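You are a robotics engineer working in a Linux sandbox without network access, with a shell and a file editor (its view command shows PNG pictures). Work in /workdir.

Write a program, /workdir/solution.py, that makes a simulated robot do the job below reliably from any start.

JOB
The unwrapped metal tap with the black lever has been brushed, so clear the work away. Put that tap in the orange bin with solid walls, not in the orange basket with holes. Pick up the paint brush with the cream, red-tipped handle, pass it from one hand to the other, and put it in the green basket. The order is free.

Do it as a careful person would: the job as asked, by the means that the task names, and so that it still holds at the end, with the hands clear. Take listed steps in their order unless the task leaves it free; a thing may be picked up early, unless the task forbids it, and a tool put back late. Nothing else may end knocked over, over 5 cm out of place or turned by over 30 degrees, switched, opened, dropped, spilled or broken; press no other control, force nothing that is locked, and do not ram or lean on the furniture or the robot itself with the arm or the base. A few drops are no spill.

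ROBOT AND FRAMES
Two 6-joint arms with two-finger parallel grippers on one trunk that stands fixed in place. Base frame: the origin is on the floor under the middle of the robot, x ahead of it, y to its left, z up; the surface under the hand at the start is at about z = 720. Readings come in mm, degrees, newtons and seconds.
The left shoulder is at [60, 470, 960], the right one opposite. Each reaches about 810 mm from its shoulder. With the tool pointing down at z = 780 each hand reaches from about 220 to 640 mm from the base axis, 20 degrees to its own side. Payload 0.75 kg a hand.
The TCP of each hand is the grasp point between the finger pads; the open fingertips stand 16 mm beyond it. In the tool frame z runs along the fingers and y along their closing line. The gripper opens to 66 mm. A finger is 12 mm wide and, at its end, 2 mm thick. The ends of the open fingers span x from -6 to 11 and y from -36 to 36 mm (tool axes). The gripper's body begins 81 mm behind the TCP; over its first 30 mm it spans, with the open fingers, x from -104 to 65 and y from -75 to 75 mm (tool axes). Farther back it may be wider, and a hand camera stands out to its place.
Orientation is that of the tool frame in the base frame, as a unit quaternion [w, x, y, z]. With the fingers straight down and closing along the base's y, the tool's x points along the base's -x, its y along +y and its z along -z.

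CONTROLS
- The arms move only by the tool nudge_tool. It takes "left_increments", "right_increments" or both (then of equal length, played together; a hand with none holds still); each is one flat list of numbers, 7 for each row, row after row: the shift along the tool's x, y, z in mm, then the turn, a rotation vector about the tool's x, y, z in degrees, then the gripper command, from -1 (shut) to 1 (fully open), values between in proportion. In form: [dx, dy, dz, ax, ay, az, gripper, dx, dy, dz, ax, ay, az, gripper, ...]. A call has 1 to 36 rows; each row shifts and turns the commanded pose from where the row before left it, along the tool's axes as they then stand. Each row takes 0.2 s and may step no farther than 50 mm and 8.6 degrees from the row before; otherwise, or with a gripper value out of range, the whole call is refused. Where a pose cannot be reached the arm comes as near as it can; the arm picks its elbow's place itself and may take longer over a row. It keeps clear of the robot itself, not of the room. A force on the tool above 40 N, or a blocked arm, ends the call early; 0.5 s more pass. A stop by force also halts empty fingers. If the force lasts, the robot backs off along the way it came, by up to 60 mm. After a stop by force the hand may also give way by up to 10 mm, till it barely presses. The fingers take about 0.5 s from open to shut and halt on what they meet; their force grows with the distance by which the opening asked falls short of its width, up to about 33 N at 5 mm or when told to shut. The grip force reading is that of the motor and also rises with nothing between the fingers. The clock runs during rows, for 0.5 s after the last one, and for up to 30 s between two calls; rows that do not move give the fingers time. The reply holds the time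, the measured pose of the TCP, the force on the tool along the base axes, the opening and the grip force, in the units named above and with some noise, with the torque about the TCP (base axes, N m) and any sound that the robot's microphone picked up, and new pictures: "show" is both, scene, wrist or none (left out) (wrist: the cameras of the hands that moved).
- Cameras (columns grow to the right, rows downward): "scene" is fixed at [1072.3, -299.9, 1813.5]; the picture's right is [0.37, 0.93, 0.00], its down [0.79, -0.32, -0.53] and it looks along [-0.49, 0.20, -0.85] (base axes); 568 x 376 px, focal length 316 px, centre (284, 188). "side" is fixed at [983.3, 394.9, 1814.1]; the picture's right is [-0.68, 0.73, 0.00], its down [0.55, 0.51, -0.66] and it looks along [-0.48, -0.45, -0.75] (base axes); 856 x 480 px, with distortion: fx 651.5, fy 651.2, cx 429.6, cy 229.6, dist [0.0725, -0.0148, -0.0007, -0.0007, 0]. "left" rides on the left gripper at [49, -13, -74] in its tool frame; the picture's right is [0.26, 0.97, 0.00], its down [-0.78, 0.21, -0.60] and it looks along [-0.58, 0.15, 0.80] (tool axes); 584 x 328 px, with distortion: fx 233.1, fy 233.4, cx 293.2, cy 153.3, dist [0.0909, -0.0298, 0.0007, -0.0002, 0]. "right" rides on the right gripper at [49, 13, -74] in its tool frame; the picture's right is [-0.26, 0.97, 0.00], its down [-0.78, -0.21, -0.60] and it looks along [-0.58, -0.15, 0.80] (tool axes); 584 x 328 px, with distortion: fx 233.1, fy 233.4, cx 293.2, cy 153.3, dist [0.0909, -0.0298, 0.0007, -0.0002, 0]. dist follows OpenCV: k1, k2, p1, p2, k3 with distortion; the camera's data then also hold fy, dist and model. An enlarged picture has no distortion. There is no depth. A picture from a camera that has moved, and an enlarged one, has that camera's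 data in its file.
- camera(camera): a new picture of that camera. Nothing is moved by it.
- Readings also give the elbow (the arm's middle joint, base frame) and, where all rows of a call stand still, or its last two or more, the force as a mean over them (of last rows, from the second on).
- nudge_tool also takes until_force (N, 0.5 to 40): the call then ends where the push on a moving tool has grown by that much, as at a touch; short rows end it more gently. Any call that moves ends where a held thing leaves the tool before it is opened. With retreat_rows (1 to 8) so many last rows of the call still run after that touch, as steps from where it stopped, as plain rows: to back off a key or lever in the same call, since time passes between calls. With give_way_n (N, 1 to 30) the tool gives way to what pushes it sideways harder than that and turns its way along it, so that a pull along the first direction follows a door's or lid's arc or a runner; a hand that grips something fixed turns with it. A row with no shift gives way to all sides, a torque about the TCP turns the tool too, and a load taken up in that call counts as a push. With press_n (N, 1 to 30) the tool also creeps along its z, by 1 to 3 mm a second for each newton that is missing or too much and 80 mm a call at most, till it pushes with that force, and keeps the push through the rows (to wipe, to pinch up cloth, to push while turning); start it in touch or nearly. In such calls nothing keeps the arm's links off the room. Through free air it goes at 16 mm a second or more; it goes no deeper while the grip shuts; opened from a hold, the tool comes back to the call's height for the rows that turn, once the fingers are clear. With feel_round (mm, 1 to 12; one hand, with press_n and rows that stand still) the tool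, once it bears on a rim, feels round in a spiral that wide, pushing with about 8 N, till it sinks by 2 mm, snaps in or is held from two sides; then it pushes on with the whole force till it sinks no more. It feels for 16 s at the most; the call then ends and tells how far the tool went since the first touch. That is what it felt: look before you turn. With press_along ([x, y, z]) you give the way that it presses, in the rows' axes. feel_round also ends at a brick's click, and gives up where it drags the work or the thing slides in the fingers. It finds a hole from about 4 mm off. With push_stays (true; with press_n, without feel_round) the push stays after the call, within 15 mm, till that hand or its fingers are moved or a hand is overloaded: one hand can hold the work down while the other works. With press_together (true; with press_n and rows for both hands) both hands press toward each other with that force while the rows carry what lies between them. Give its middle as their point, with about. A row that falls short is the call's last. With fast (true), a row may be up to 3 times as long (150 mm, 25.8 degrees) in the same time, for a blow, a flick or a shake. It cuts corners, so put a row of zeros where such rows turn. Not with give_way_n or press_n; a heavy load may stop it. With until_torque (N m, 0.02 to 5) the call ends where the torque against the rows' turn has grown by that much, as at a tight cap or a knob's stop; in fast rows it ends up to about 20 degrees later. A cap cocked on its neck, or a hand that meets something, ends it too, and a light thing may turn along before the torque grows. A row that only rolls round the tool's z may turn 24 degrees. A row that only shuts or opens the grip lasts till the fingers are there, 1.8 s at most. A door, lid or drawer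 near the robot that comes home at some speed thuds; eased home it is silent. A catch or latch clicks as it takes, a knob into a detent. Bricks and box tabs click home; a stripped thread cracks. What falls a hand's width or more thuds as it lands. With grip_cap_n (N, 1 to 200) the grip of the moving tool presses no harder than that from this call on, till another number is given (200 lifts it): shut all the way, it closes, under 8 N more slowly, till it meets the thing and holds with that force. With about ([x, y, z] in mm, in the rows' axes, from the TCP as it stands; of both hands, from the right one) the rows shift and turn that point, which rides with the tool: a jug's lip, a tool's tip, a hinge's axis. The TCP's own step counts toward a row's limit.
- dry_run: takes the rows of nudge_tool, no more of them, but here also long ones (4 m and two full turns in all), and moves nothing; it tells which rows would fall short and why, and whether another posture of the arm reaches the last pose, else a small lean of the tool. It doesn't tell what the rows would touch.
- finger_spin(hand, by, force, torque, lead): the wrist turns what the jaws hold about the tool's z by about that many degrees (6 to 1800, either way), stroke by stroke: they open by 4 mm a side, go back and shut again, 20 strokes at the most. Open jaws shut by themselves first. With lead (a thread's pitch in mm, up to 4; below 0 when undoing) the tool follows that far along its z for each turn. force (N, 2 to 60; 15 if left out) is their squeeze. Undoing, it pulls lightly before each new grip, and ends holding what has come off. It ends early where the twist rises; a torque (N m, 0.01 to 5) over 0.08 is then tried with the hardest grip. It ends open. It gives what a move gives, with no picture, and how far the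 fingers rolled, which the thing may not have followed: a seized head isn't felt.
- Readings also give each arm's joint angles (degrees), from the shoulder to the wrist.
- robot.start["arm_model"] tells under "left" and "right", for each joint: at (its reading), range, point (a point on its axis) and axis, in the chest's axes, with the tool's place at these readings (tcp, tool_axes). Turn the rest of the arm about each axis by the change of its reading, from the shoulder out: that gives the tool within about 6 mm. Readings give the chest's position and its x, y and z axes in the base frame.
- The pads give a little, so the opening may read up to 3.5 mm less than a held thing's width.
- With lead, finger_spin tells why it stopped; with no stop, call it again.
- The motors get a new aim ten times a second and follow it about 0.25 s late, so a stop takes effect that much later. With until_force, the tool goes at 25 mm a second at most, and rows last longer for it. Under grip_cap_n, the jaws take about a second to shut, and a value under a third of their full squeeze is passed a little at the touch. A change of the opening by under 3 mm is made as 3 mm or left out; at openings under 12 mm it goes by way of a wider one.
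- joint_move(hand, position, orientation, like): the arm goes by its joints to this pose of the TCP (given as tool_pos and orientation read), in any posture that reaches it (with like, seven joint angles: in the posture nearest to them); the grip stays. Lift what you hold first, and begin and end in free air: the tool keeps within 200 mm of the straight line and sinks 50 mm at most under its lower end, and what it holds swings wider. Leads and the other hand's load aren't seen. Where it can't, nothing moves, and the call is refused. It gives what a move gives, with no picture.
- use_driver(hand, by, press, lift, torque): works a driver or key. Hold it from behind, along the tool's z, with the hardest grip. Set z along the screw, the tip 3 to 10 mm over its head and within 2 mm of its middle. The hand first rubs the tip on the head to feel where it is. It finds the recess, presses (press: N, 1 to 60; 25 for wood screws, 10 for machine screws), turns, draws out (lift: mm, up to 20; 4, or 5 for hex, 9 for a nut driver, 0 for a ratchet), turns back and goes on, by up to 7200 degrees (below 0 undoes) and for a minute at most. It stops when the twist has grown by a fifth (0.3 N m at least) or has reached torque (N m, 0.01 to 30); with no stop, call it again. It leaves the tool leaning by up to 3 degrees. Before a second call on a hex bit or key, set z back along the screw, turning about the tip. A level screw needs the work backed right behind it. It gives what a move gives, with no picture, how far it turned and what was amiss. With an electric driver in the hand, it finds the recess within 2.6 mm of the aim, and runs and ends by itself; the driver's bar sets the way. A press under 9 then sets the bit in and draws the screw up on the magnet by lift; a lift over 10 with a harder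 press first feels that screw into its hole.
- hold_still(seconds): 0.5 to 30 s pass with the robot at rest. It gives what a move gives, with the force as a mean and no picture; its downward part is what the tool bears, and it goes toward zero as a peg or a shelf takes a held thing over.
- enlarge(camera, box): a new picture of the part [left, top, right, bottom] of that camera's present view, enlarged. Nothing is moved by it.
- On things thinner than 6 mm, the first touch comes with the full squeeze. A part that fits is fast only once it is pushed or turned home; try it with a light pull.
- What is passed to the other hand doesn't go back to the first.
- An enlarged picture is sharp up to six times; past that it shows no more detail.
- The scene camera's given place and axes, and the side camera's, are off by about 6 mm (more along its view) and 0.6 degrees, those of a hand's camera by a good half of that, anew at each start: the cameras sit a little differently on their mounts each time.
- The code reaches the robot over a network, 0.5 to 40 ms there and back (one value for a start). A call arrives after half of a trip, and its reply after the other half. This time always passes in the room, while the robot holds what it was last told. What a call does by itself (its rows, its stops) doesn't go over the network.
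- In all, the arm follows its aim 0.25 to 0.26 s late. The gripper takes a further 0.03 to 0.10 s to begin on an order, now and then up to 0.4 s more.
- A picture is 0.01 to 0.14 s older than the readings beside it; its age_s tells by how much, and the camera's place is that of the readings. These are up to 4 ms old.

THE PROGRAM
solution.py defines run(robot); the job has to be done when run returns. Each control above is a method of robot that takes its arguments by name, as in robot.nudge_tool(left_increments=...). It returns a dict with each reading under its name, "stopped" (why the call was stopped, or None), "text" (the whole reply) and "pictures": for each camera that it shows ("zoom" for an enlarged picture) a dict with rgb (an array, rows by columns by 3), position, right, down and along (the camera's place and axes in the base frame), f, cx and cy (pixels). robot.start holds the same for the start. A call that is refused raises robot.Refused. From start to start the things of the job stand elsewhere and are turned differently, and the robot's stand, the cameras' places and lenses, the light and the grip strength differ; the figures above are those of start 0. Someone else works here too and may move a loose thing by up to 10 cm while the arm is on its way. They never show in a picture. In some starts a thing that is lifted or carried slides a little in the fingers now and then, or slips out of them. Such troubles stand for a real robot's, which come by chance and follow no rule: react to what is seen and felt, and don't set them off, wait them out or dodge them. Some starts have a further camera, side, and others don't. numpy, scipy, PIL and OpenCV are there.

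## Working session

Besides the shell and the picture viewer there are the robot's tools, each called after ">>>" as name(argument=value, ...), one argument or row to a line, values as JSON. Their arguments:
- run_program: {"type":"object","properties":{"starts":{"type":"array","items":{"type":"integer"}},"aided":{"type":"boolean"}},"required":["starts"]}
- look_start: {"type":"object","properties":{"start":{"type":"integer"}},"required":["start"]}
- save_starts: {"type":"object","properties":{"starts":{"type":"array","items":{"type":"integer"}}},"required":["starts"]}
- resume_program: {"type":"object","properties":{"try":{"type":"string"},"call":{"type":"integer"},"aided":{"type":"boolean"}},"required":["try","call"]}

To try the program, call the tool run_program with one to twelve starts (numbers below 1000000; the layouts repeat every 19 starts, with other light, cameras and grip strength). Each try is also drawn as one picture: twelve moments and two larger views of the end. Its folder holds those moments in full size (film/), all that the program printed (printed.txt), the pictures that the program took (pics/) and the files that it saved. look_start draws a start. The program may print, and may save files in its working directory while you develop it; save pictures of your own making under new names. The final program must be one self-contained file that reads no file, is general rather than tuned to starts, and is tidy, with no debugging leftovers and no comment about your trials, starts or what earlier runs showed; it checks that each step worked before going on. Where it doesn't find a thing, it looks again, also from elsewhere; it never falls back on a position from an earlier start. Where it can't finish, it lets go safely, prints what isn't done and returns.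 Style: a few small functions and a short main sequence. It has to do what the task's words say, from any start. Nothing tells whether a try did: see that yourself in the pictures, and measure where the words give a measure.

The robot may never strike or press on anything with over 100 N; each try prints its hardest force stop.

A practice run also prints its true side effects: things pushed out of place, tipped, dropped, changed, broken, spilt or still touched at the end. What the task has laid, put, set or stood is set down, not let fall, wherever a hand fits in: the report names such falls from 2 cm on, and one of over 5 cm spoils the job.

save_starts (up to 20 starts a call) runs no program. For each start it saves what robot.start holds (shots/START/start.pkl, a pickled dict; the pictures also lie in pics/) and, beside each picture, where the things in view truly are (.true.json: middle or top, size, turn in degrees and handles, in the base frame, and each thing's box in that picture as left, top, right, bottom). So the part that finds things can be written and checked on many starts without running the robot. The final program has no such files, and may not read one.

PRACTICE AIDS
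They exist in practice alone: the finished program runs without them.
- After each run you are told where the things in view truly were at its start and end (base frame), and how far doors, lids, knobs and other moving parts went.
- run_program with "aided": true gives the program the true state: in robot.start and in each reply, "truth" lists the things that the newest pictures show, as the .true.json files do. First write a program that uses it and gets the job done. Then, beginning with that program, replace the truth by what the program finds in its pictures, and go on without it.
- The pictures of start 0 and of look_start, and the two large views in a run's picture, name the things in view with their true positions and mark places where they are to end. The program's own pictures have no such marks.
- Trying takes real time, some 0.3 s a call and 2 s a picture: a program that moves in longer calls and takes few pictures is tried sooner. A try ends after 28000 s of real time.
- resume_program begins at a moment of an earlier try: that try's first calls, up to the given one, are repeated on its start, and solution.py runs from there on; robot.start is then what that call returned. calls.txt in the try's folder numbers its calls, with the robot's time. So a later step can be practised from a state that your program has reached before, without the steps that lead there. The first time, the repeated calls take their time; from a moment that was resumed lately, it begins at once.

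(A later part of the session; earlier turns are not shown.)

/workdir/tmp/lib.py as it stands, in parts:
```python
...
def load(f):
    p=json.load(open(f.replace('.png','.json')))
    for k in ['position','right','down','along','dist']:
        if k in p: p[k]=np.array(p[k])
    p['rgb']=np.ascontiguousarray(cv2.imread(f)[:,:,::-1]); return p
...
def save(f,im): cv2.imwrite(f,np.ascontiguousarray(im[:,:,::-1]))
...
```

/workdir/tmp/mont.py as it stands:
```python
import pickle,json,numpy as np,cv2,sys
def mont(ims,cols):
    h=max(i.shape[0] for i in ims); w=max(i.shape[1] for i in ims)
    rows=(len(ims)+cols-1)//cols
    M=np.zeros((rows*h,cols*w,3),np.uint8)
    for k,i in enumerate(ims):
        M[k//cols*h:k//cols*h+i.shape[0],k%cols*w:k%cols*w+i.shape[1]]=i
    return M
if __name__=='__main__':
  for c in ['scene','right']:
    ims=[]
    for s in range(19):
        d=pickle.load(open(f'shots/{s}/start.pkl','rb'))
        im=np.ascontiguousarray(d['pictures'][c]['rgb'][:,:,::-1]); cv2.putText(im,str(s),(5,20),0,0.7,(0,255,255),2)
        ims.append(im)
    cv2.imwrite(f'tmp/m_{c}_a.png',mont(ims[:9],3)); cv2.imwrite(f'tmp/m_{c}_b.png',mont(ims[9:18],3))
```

View /workdir/tmp/a.png

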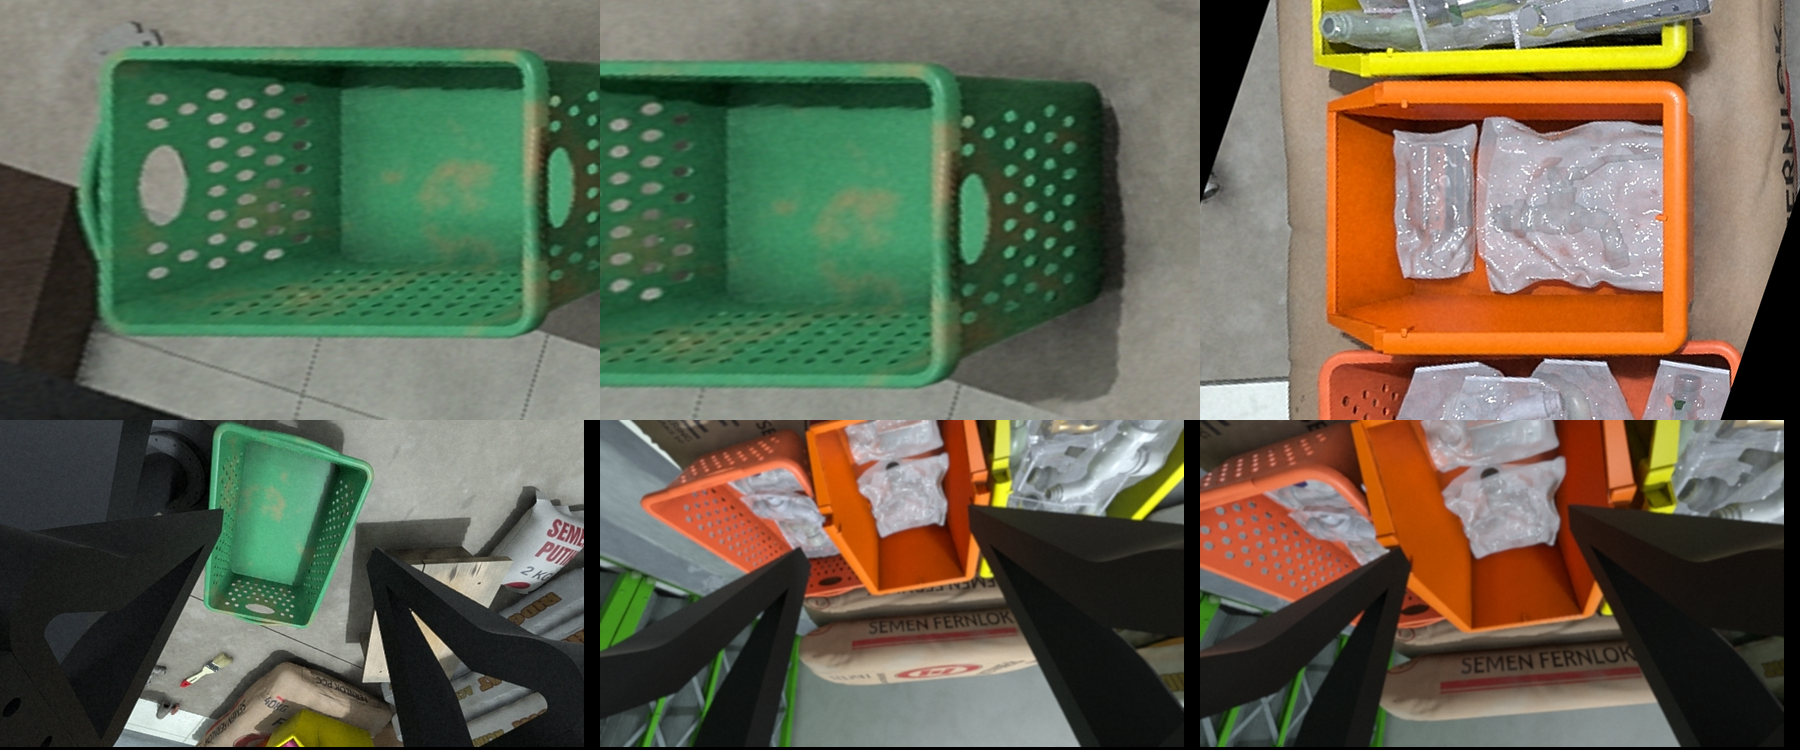

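```bash
cd /workdir && cat solution.py && cat tmp/lib.py && ls tmp runs
```

```text
import numpy as np, pickle, cv2
from scipy.spatial.transform import Rotation as Rot
np.set_printoptions(precision=1,suppress=True,linewidth=200)
LOG=open('log.txt','w')
def log(*a): print(*a,file=LOG,flush=True)
UP=np.array([0,0,1.])
def heading(yaw): return np.array([np.cos(np.radians(yaw)),np.sin(np.radians(yaw)),0])
def pose(p,yaw,lean=(0,0)): return np.array([*p,yaw,*lean[:2]],float)
def axes(q):
    return Rot.from_rotvec([q[5],-q[4],0],degrees=True)*Rot.from_euler('yz',[180,q[3]],degrees=True)
class Arm:
    def __init__(s,robot,side):
        s.robot,s.side,s.grip=robot,side,1.0; s.read(robot.start)
        s.shoulder=np.array([60,470 if side=='left' else -470,960.])
        s.aim=pose(s.p,0)
    def read(s,o):
        s.o=o; s.p=np.array(o[s.side+'_tool_pos']); s.R=Rot.from_quat(o[s.side+'_orientation'],scalar_first=True)
        s.gap=o[s.side+'_finger_gap']; s.F=np.array(o[s.side+'_wrist_force']); s.q=np.array(o[s.side+'_joint angles'])
    def log(s,tag=''):
        log(tag,s.side[0],'t',s.o['time_s'],'aim',s.aim,'err',s.p-s.aim[:3],(s.R*axes(s.aim).inv()).as_rotvec(degrees=True),'F',s.F,'gap',s.gap,s.o[s.side+'_grip_force'],'q',s.q[4:],s.o['stopped'] or '',[v for k,v in s.o.items() if 'sound' in k or 'hear' in k] or '')
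    def reach(s,q):
        q=q.copy(); out=(q[:3]-s.shoulder)[:2]; out/=np.linalg.norm(out)
        while np.linalg.norm(q[:3]-200*axes(q).apply(UP)-s.shoulder)>595 and np.hypot(*q[4:])<60: q[4:]+=out
        return q
    def wrap(s,p,yaw):
        az=np.degrees(np.arctan2(*(p-s.shoulder)[1::-1])); return az+np.clip((yaw-az+180)%360-180,-172,172)
    def jump(s,q):
        s.read(s.robot.joint_move(hand=s.side,position=q[:3].tolist(),orientation=axes(q).as_quat(scalar_first=True).tolist())); s.aim=q; s.log('jump')
    def move(s,q,step=30,rest=0,tag='move',**kw):
        d=q-s.aim
        n=int(np.ceil(max(1,np.linalg.norm(d[:3])/step,(abs(d[3])+np.hypot(*d[4:]))/7)))
        way=[s.reach(s.aim+d*k/n) for k in range(1,n+1)]; way+=[way[-1]]*rest
        for i in range(0,len(way),36):
            part=[s.aim]+way[i:i+36]; rows=[]
            for a,b in zip(part,part[1:]):
                back=axes(a).inv(); rows+=[*back.apply(b[:3]-a[:3]),*(back*axes(b)).as_rotvec(degrees=True),s.grip]
            s.read(s.robot.nudge_tool(**{s.side+'_increments':[float(x) for x in rows]},**kw)); s.aim=part[-1]; s.log(tag)
            if s.o['stopped']: log(s.o['text']); return False
        return True
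    def shift(s,d,**kw): return s.move(s.aim+pose(d,0),**kw)
    def fingers(s,g): s.grip=g; s.shift([0,0,0],rest=2,tag='grip')
    def touch(s,way,depth):
        base=s.F[2]
        for i in range(int(depth/3)):
            z=s.p[2]; s.shift(way*3,tag='feel')
            if s.F[2]>base+5: return True
            base=min(base,s.F[2]) if i else s.F[2]
        return False
def proj(p,X):
    d=np.array(X)-p['position']
    return p['cx']+p['f']*d@p['right']/(d@p['along']), p['cy']+p['f']*d@p['down']/(d@p['along']), d@p['along']
def zoom(robot,cam,X,r):
    p=robot.start['pictures'][cam]; H,W=p['rgb'].shape[:2]
    u,v,d=proj(p,X); h=r*p['f']/d
    return robot.enlarge(camera=cam,box=[max(0,int(u-h)),max(0,int(v-h)),min(W,int(u+h)),min(H,int(v+h))])
def run(robot):
    T={t['name']:t for t in robot.start['truth']}; D={}
    R=Arm(robot,'right');L=Arm(robot,'left')
    def keep(n,o,A=R):
        D[n]=o['pictures']['zoom']; T.update({t['name']:t for t in o['truth']}); D[n]['truth']=dict(T); D[n]['tool']=(A.p,A.R.as_matrix());D[n]['gap']=A.gap
        for t in o['truth']:
            if t['name']==('black-lever tap' if 'tap' in n else 'paint brush'): log('   PIC',n,t['centre'],t['yaw'],t['tilt'],'in tool',A.R.inv().apply(t['centre']-A.p))
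        pickle.dump(D,open('data.pkl','wb'))
    hand=lambda n,A:keep(n,robot.enlarge(camera=A.side,box=[0,0,584,328]),A)
    scene=lambda n,A:keep(n,zoom(robot,'scene',A.p+[0,0,30],170),A)
    L.jump(pose([330,330,1080],0)); R.jump(pose([330,-330,1050],0))
    keep('scene_all',zoom(robot,'scene',[400,-200,730],260))
    hand('survey',R)
    b=T['parts bin']; keep('scene_bin',zoom(robot,'scene',b['centre'],250)); u=heading(b['yaw']+90); p=b['centre']-75*u; p[2]=869
    q=pose(p,b['yaw']+90,25*u)
    R.move(q+pose(230*UP-110*u,0),rest=2); hand('bin_far',R)
    R.move(q+pose(150*UP-55*u,0),rest=2); hand('bin_near',R)
    R.move(pose([420,-330,1000],0))
    b=T['plastic basket']; keep('scene_basket',zoom(robot,'scene',b['centre'],250)); yaw=(b['yaw']+90)%180-180; p=np.array(b['centre'])
    L.move(pose(p-130*heading(yaw)+290*UP,yaw),rest=2); hand('basket_far',L)
    L.move(pose(p-50*heading(yaw)+150*UP,yaw),rest=2); hand('basket_near',L)
    L.move(pose([330,400,1080],-90))
    def pick(name,nm,a,b,dyaw):
        for h in (880,782):
            for k in range(2):
                t=T[name]; p=t['centre']+a*heading(t['yaw'])+b*heading(t['yaw']+90); p[2]=h
                R.move(pose(p-(h>800)*25*heading(t['yaw']+dyaw),R.wrap(p,t['yaw']+dyaw)),rest=1); hand(f'{nm}{h}',R)
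                if np.linalg.norm(np.subtract(T[name]['centre'],t['centre']))<4: break
        R.shift([0,0,-34],step=12,rest=1); R.touch(-UP,27); R.shift(3*UP); hand(nm+'down',R)
        R.fingers(-1); pass
        R.shift(80*UP,step=15); scene(nm+'lifted',R); hand(nm+'held',R)
    pick('black-lever tap','tap',-29.5,6.5,0)
    b=T['parts bin']; u=heading(b['yaw']+90); p=b['centre']-75*u; p[2]=869
    q=pose(p,b['yaw']+90,25*u); z=axes(q).apply(UP)
    R.move(pose([430,p[1],860],q[3])); R.move(pose([520,p[1],980],q[3],q[4:])); hand('tapbefore',R)
    R.move(q+pose(110*UP-25*u,0)); hand('tapover',R); pass
    R.move(q+pose(25*UP,0),step=12,rest=1); R.touch(-UP,45); scene('tapin',R); hand('tapin_h',R)
    R.fingers(0.4); scene('tapfree',R)
    R.move(q+pose(110*UP-25*u,0),step=15); R.grip=1; R.move(pose([520,p[1],1020],q[3],q[4:]*.5)); hand('tapcheck',R)
    R.move(pose([400,-200,950],0))
    pick('paint brush','brush',46,0,180)
    R.move(pose([400,-120,860],90))
    H=np.array([400,-90,880.])
    R.move(pose(H,90,(0,90)),rest=1); scene('brushoffer',R)
    L.move(pose([400,120,1000],-90)); hand('basket0',L)
    L.move(pose(H+[0,80,35],-90,(0,-90)),rest=1); hand('brushlook0',L); L.move(pose(H+[0,55,45],-90,(0,-90)),rest=1); hand('brushlook',L)
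    L.move(pose(R.p+[0,8,55],-90,(0,-90)),step=12,rest=1); hand('brushnear',L)
    L.fingers(-1); scene('brushboth',L)
    R.fingers(1); R.shift([0,-80,0],step=20); scene('brushpassed',L); hand('brushheld2',L)
    R.move(pose([380,-300,1000],90))
    b=T['plastic basket']; yaw=(b['yaw']+90)%180-180; p=b['centre']+5*heading(yaw); p[2]=930
    L.shift([0,60,50]); keep('scene_basket2',zoom(robot,'scene',b['centre'],250)); L.move(pose(p,yaw)); hand('brushover',L)
    L.shift([0,0,-172],step=20,rest=1); L.touch(-UP,36); scene('brushin',L)
    L.shift(6*UP); L.fingers(.3); L.shift(200*UP); scene('brushdone',L)
import numpy as np, cv2, json, glob, pickle
from mont import mont
from scipy.spatial.transform import Rotation as Rot
np.set_printoptions(precision=1,suppress=True,linewidth=160)
def load(f):
    p=json.load(open(f.replace('.png','.json')))
    for k in ['position','right','down','along','dist']:
        if k in p: p[k]=np.array(p[k])
    p['rgb']=np.ascontiguousarray(cv2.imread(f)[:,:,::-1]); return p
def project(p,X):
    d=np.asarray(X,float)-p['position']; z=d@p['along']; z=np.maximum(z,1e-3)
    x,y=d@p['right']/z,d@p['down']/z
    if 'dist' in p:
        r2=np.minimum(x*x+y*y,2.5); k=1+p['dist'][0]*r2+p['dist'][1]*r2*r2; x,y=x*k,y*k
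    return np.stack([p['cx']+p['f']*x-.5,p['cy']+p.get('fy',p['f'])*y-.5],-1)
def ray(p,u,v):
    d=p['along']+p['right']*(u+.5-p['cx'])/p['f']+p['down']*(v+.5-p['cy'])/p['f']; return d/np.linalg.norm(d)
def hit(p,u,v,z):
    d=ray(p,u,v); return p['position']+d*(z-p['position'][2])/d[2]
def tri(*obs):
    A=np.zeros((3,3));b=np.zeros(3)
    for p,u,v in obs:
        d=ray(p,u,v);M=np.eye(3)-np.outer(d,d);A+=M;b+=M@p['position']
    return np.linalg.solve(A,b)
def plan(p,x0,x1,y0,y1,z,mm=1.0):
    X,Y=np.meshgrid(np.arange(x0,x1,mm),np.arange(y0,y1,mm),indexing='ij')
    uv=project(p,np.stack([X,Y,np.full(X.shape,z)],-1)).astype(np.float32)
    return cv2.remap(p['rgb'],uv[...,0],uv[...,1],cv2.INTER_LINEAR)
def grid(im,x0,y0,mm,step=50):
    im=im.copy()
    for x in np.arange(np.ceil(x0/step)*step,x0+im.shape[0]*mm,step):
        r=int((x-x0)/mm); im[r,::3]=(0,255,255); cv2.putText(im,str(int(x)),(0,r+10),0,0.35,(255,255,0))
    for y in np.arange(np.ceil(y0/step)*step,y0+im.shape[1]*mm,step):
        r=int((y-y0)/mm); im[::3,r]=(0,255,255); cv2.putText(im,str(int(y)),(r+1,22),0,0.35,(255,255,0))
    return im
def save(f,im): cv2.imwrite(f,np.ascontiguousarray(im[:,:,::-1]))
def oplan(p,c,yaw,a0,a1,b0,b1,mm):
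    A,B=np.meshgrid(np.arange(a0,a1,mm),np.arange(b1,b0,-mm))
    y=np.radians(yaw); X=np.array(c)+A[...,None]*[np.cos(y),np.sin(y),0]+B[...,None]*[-np.sin(y),np.cos(y),0]
    uv=project(p,X).astype(np.float32)
    im=cv2.remap(p['rgb'],uv[...,0],uv[...,1],cv2.INTER_CUBIC)
    for a in range(int(np.ceil(a0/10)*10),a1,10):
        u=int((a-a0)/mm); im[::6 if a else 2,u]=(0,255,255); cv2.putText(im,str(a),(u-8,10),0,0.35,(255,255,0))
    for b in range(int(np.ceil(b0/10)*10)+10,b1,10):
        v=int((b1-b)/mm); im[v,::6 if b else 2]=(0,255,255); cv2.putText(im,str(b),(0,v+3),0,0.35,(255,255,0))
    return im
runs:
002_start0
003_start0
004_start1
004_start2
004_start3
004_start4
004_start5
004_start6
004_start7
004_start8
005_start0
006_start24
006_start26
006_start27
006_start28
006_start29
006_start30
006_start31
006_start32
006_start33
006_start34
006_start35
006_start36

tmp:
a.png
b.png
base.py
lib.py
m_right_a.png
m_right_b.png
m_scene_a.png
m_scene_b.png
mont.py
motion.py
```

```bash
cd /workdir && cat tmp/mont.py; cd tmp; python -c "
from lib import *
D=pickle.load(open('../runs/006_start24/data.pkl','rb'))
for k,v in D.items(): print(k,v['rgb'].shape,v['f'],v['position'],v['gap'])
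print(D['survey'].keys())
for k,v in D['survey']['truth'].items(): print(k,v)
ims=[D[k]['rgb'] for k in ['scene_all','survey','tap880','tap782','brush880','brush782','bin_far','basket_far','brushlook0','brushlook','brushnear','brushover']]
ims=[cv2.resize(i,(584,328)) for i in ims]
save('a.png',np.vstack([np.hstack(ims[i:i+3]) for i in range(0,12,3)]))
"
```

```text
import pickle,json,numpy as np,cv2,sys
def mont(ims,cols):
    h=max(i.shape[0] for i in ims); w=max(i.shape[1] for i in ims)
    rows=(len(ims)+cols-1)//cols
    M=np.zeros((rows*h,cols*w,3),np.uint8)
    for k,i in enumerate(ims):
        M[k//cols*h:k//cols*h+i.shape[0],k%cols*w:k%cols*w+i.shape[1]]=i
    return M
if __name__=='__main__':
  for c in ['scene','right']:
    ims=[]
    for s in range(19):
        d=pickle.load(open(f'shots/{s}/start.pkl','rb'))
        im=np.ascontiguousarray(d['pictures'][c]['rgb'][:,:,::-1]); cv2.putText(im,str(s),(5,20),0,0.7,(0,255,255),2)
        ims.append(im)
    cv2.imwrite(f'tmp/m_{c}_a.png',mont(ims[:9],3)); cv2.imwrite(f'tmp/m_{c}_b.png',mont(ims[9:18],3))
scene_all (376, 568, 3) 1042.1 [1162.4  463.6 1757.5] 66.0
survey (327, 584, 3) 241.1 [ 283.2 -313.4 1116.5] 66.0
scene_bin (376, 568, 3) 878.8 [1162.4  463.6 1757.5] 66.0
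bin_far (327, 584, 3) 241.1 [ 509.2 -304.8 1138.3] 66.0
bin_near (327, 584, 3) 241.1 [ 565.1 -310.3 1057. ] 66.0
scene_basket (376, 568, 3) 945.2 [1162.4  463.6 1757.5] 66.0
basket_far (327, 584, 3) 241.1 [ 332.8  541.9 1132. ] 66.0
basket_near (327, 584, 3) 241.1 [355.6 464.1 993.6] 66.0
tap880 (327, 584, 3) 241.1 [ 267.4 -326.2  948.9] 66.0
tap782 (327, 584, 3) 241.1 [ 288.4 -319.3  857.7] 66.0
tapdown (327, 584, 3) 241.1 [ 289.8 -320.5  810.9] 65.8
taplifted (376, 568, 3) 1625.7 [1162.4  463.6 1757.5] 25.2
tapheld (327, 584, 3) 241.1 [ 283.5 -323.7  876.7] 25.2
tapbefore (327, 584, 3) 241.1 [ 442.4 -314.7 1000.6] 25.2
tapover (327, 584, 3) 241.1 [ 594.7 -310.1 1013.9] 25.2
tapin (376, 568, 3) 1343.6 [1162.4  463.6 1757.5] 25.2
tapin_h (327, 584, 3) 241.1 [ 621.1 -313.3  903.8] 25.2
tapfree (376, 568, 3) 1343.6 [1162.4  463.6 1757.5] 46.2
tapcheck (327, 584, 3) 241.1 [ 463.  -313.6 1060.3] 66.0
brush880 (327, 584, 3) 241.1 [475.1  49.3 955.9] 66.0
brush782 (327, 584, 3) 241.1 [468.1  40.7 848. ] 66.0
brushdown (327, 584, 3) 241.1 [468.6  40.8 815.9] 66.0
brushlifted (376, 568, 3) 1401.5 [1162.4  463.6 1757.5] 34.5
brushheld (327, 584, 3) 241.1 [468.3  36.5 858.5] 34.5
brushoffer (376, 568, 3) 1413.7 [1162.4  463.6 1757.5] 34.5
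basket0 (327, 584, 3) 241.1 [ 386.2  170.7 1068.4] 66.0
brushlook0 (327, 584, 3) 241.1 [384.3  69.4 858.5] 66.0
brushlook (327, 584, 3) 241.1 [385.4  42.9 868.6] 66.0
brushnear (327, 584, 3) 241.1 [384.7   1.5 871.5] 66.0
brushboth (376, 568, 3) 1366.1 [1162.4  463.6 1757.5] 0.0
brushpassed (376, 568, 3) 1366.1 [1162.4  463.6 1757.5] 0.0
brushheld2 (327, 584, 3) 241.1 [379.5  -3.1 871.3] 0.0
scene_basket2 (376, 568, 3) 945.2 [1162.4  463.6 1757.5] 66.0
brushover (327, 584, 3) 241.1 [368.4 408.4 995.8] 0.0
brushin (376, 568, 3) 1280.1 [1162.4  463.6 1757.5] 0.0
brushdone (376, 568, 3) 1153.0 [1162.4  463.6 1757.5] 43.2
dict_keys(['position', 'right', 'down', 'along', 'f', 'cx', 'cy', 'age_s', 'rgb', 'truth', 'tool', 'gap'])
black-lever tap {'name': 'black-lever tap', 'centre': [372.0, -316.0, 733.0], 'size': [101.0, 63.0, 30.0], 'yaw': 16.0, 'tilt': 6, 'foot_top_z': [713.0, 754.0]}
parts bin {'name': 'parts bin', 'centre': [773.0, -335.0, 887.0], 'size': [182.0, 268.0, 138.0], 'yaw': -93.0, 'tilt': 0, 'foot_top_z': [818.0, 956.0]}
paint brush {'name': 'paint brush', 'centre': [419.0, -28.0, 726.0], 'size': [216.0, 40.0, 12.0], 'yaw': 60.0, 'tilt': 0, 'foot_top_z': [719.0, 733.0]}
plastic basket {'name': 'plastic basket', 'centre': [391.0, 373.0, 769.0], 'size': [196.0, 295.0, 99.0], 'yaw': -166.0, 'tilt': 0, 'foot_top_z': [720.0, 819.0]}
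black-lever tap handle {'name': 'black-lever tap handle', 'centre': [377.0, -270.0, 729.0], 'handles': [[359.0, -276.0, 731.0]], 'moves': 'turns', 'axis': [0.28, -0.96, 0.07], 'pivot': [359.0, -276.0, 731.0], 'now': 0.0, 'shut_open': [0.0, 90.0]}
ball valve {'name': 'ball valve', 'centre': [388.0, -460.0, 738.0], 'size': [76.0, 42.0, 38.0], 'yaw': -90.0, 'tilt': 14, 'foot_top_z': [714.0, 761.0]}
ball valve handle {'name': 'ball valve handle', 'centre': [418.0, -460.0, 730.0], 'handles': [[419.0, -460.0, 730.0]], 'moves': 'turns', 'axis': [-0.97, 0.0, 0.24], 'pivot': [419.0, -460.0, 730.0], 'now': 0.0, 'shut_open': [0.0, 90.0]}
hinge leaf {'name': 'hinge leaf', 'centre': [681.0, -314.0, 831.0], 'moves': 'turns', 'axis': [0.07, 1.0, 0.02], 'pivot': [689.0, -315.0, 840.0], 'now': -0.0, 'shut_open': [0.0, 175.0]}
butt hinge {'name': 'butt hinge', 'centre': [706.0, -315.0, 824.0], 'size': [62.0, 24.0, 6.0], 'yaw': -91.0, 'tilt': 2, 'foot_top_z': [821.0, 828.0]}
small bag of hinges {'name': 'small bag of hinges', 'centre': [696.0, -325.0, 837.0], 'corners': [[718.0, -380.0, 824.0], [730.0, -267.0, 838.0], [667.0, -268.0, 843.0], [670.0, -381.0, 840.0]], 'top_z': 858.0}
tap flange {'name': 'tap flange', 'centre': [695.0, -366.0, 826.0], 'size': [38.0, 36.0, 8.0], 'yaw': -90.0, 'tilt': 3, 'foot_top_z': [821.0, 831.0]}
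sleeved lime-handled tap {'name': 'sleeved lime-handled tap', 'centre': [709.0, -201.0, 888.0], 'size': [115.0, 84.0, 32.0], 'yaw': 177.0, 'tilt': 89, 'foot_top_z': [838.0, 937.0]}
soap dish {'name': 'soap dish', 'centre': [674.0, -131.0, 863.0], 'size': [96.0, 91.0, 33.0], 'yaw': -88.0, 'tilt': 66, 'foot_top_z': [804.0, 921.0]}
```

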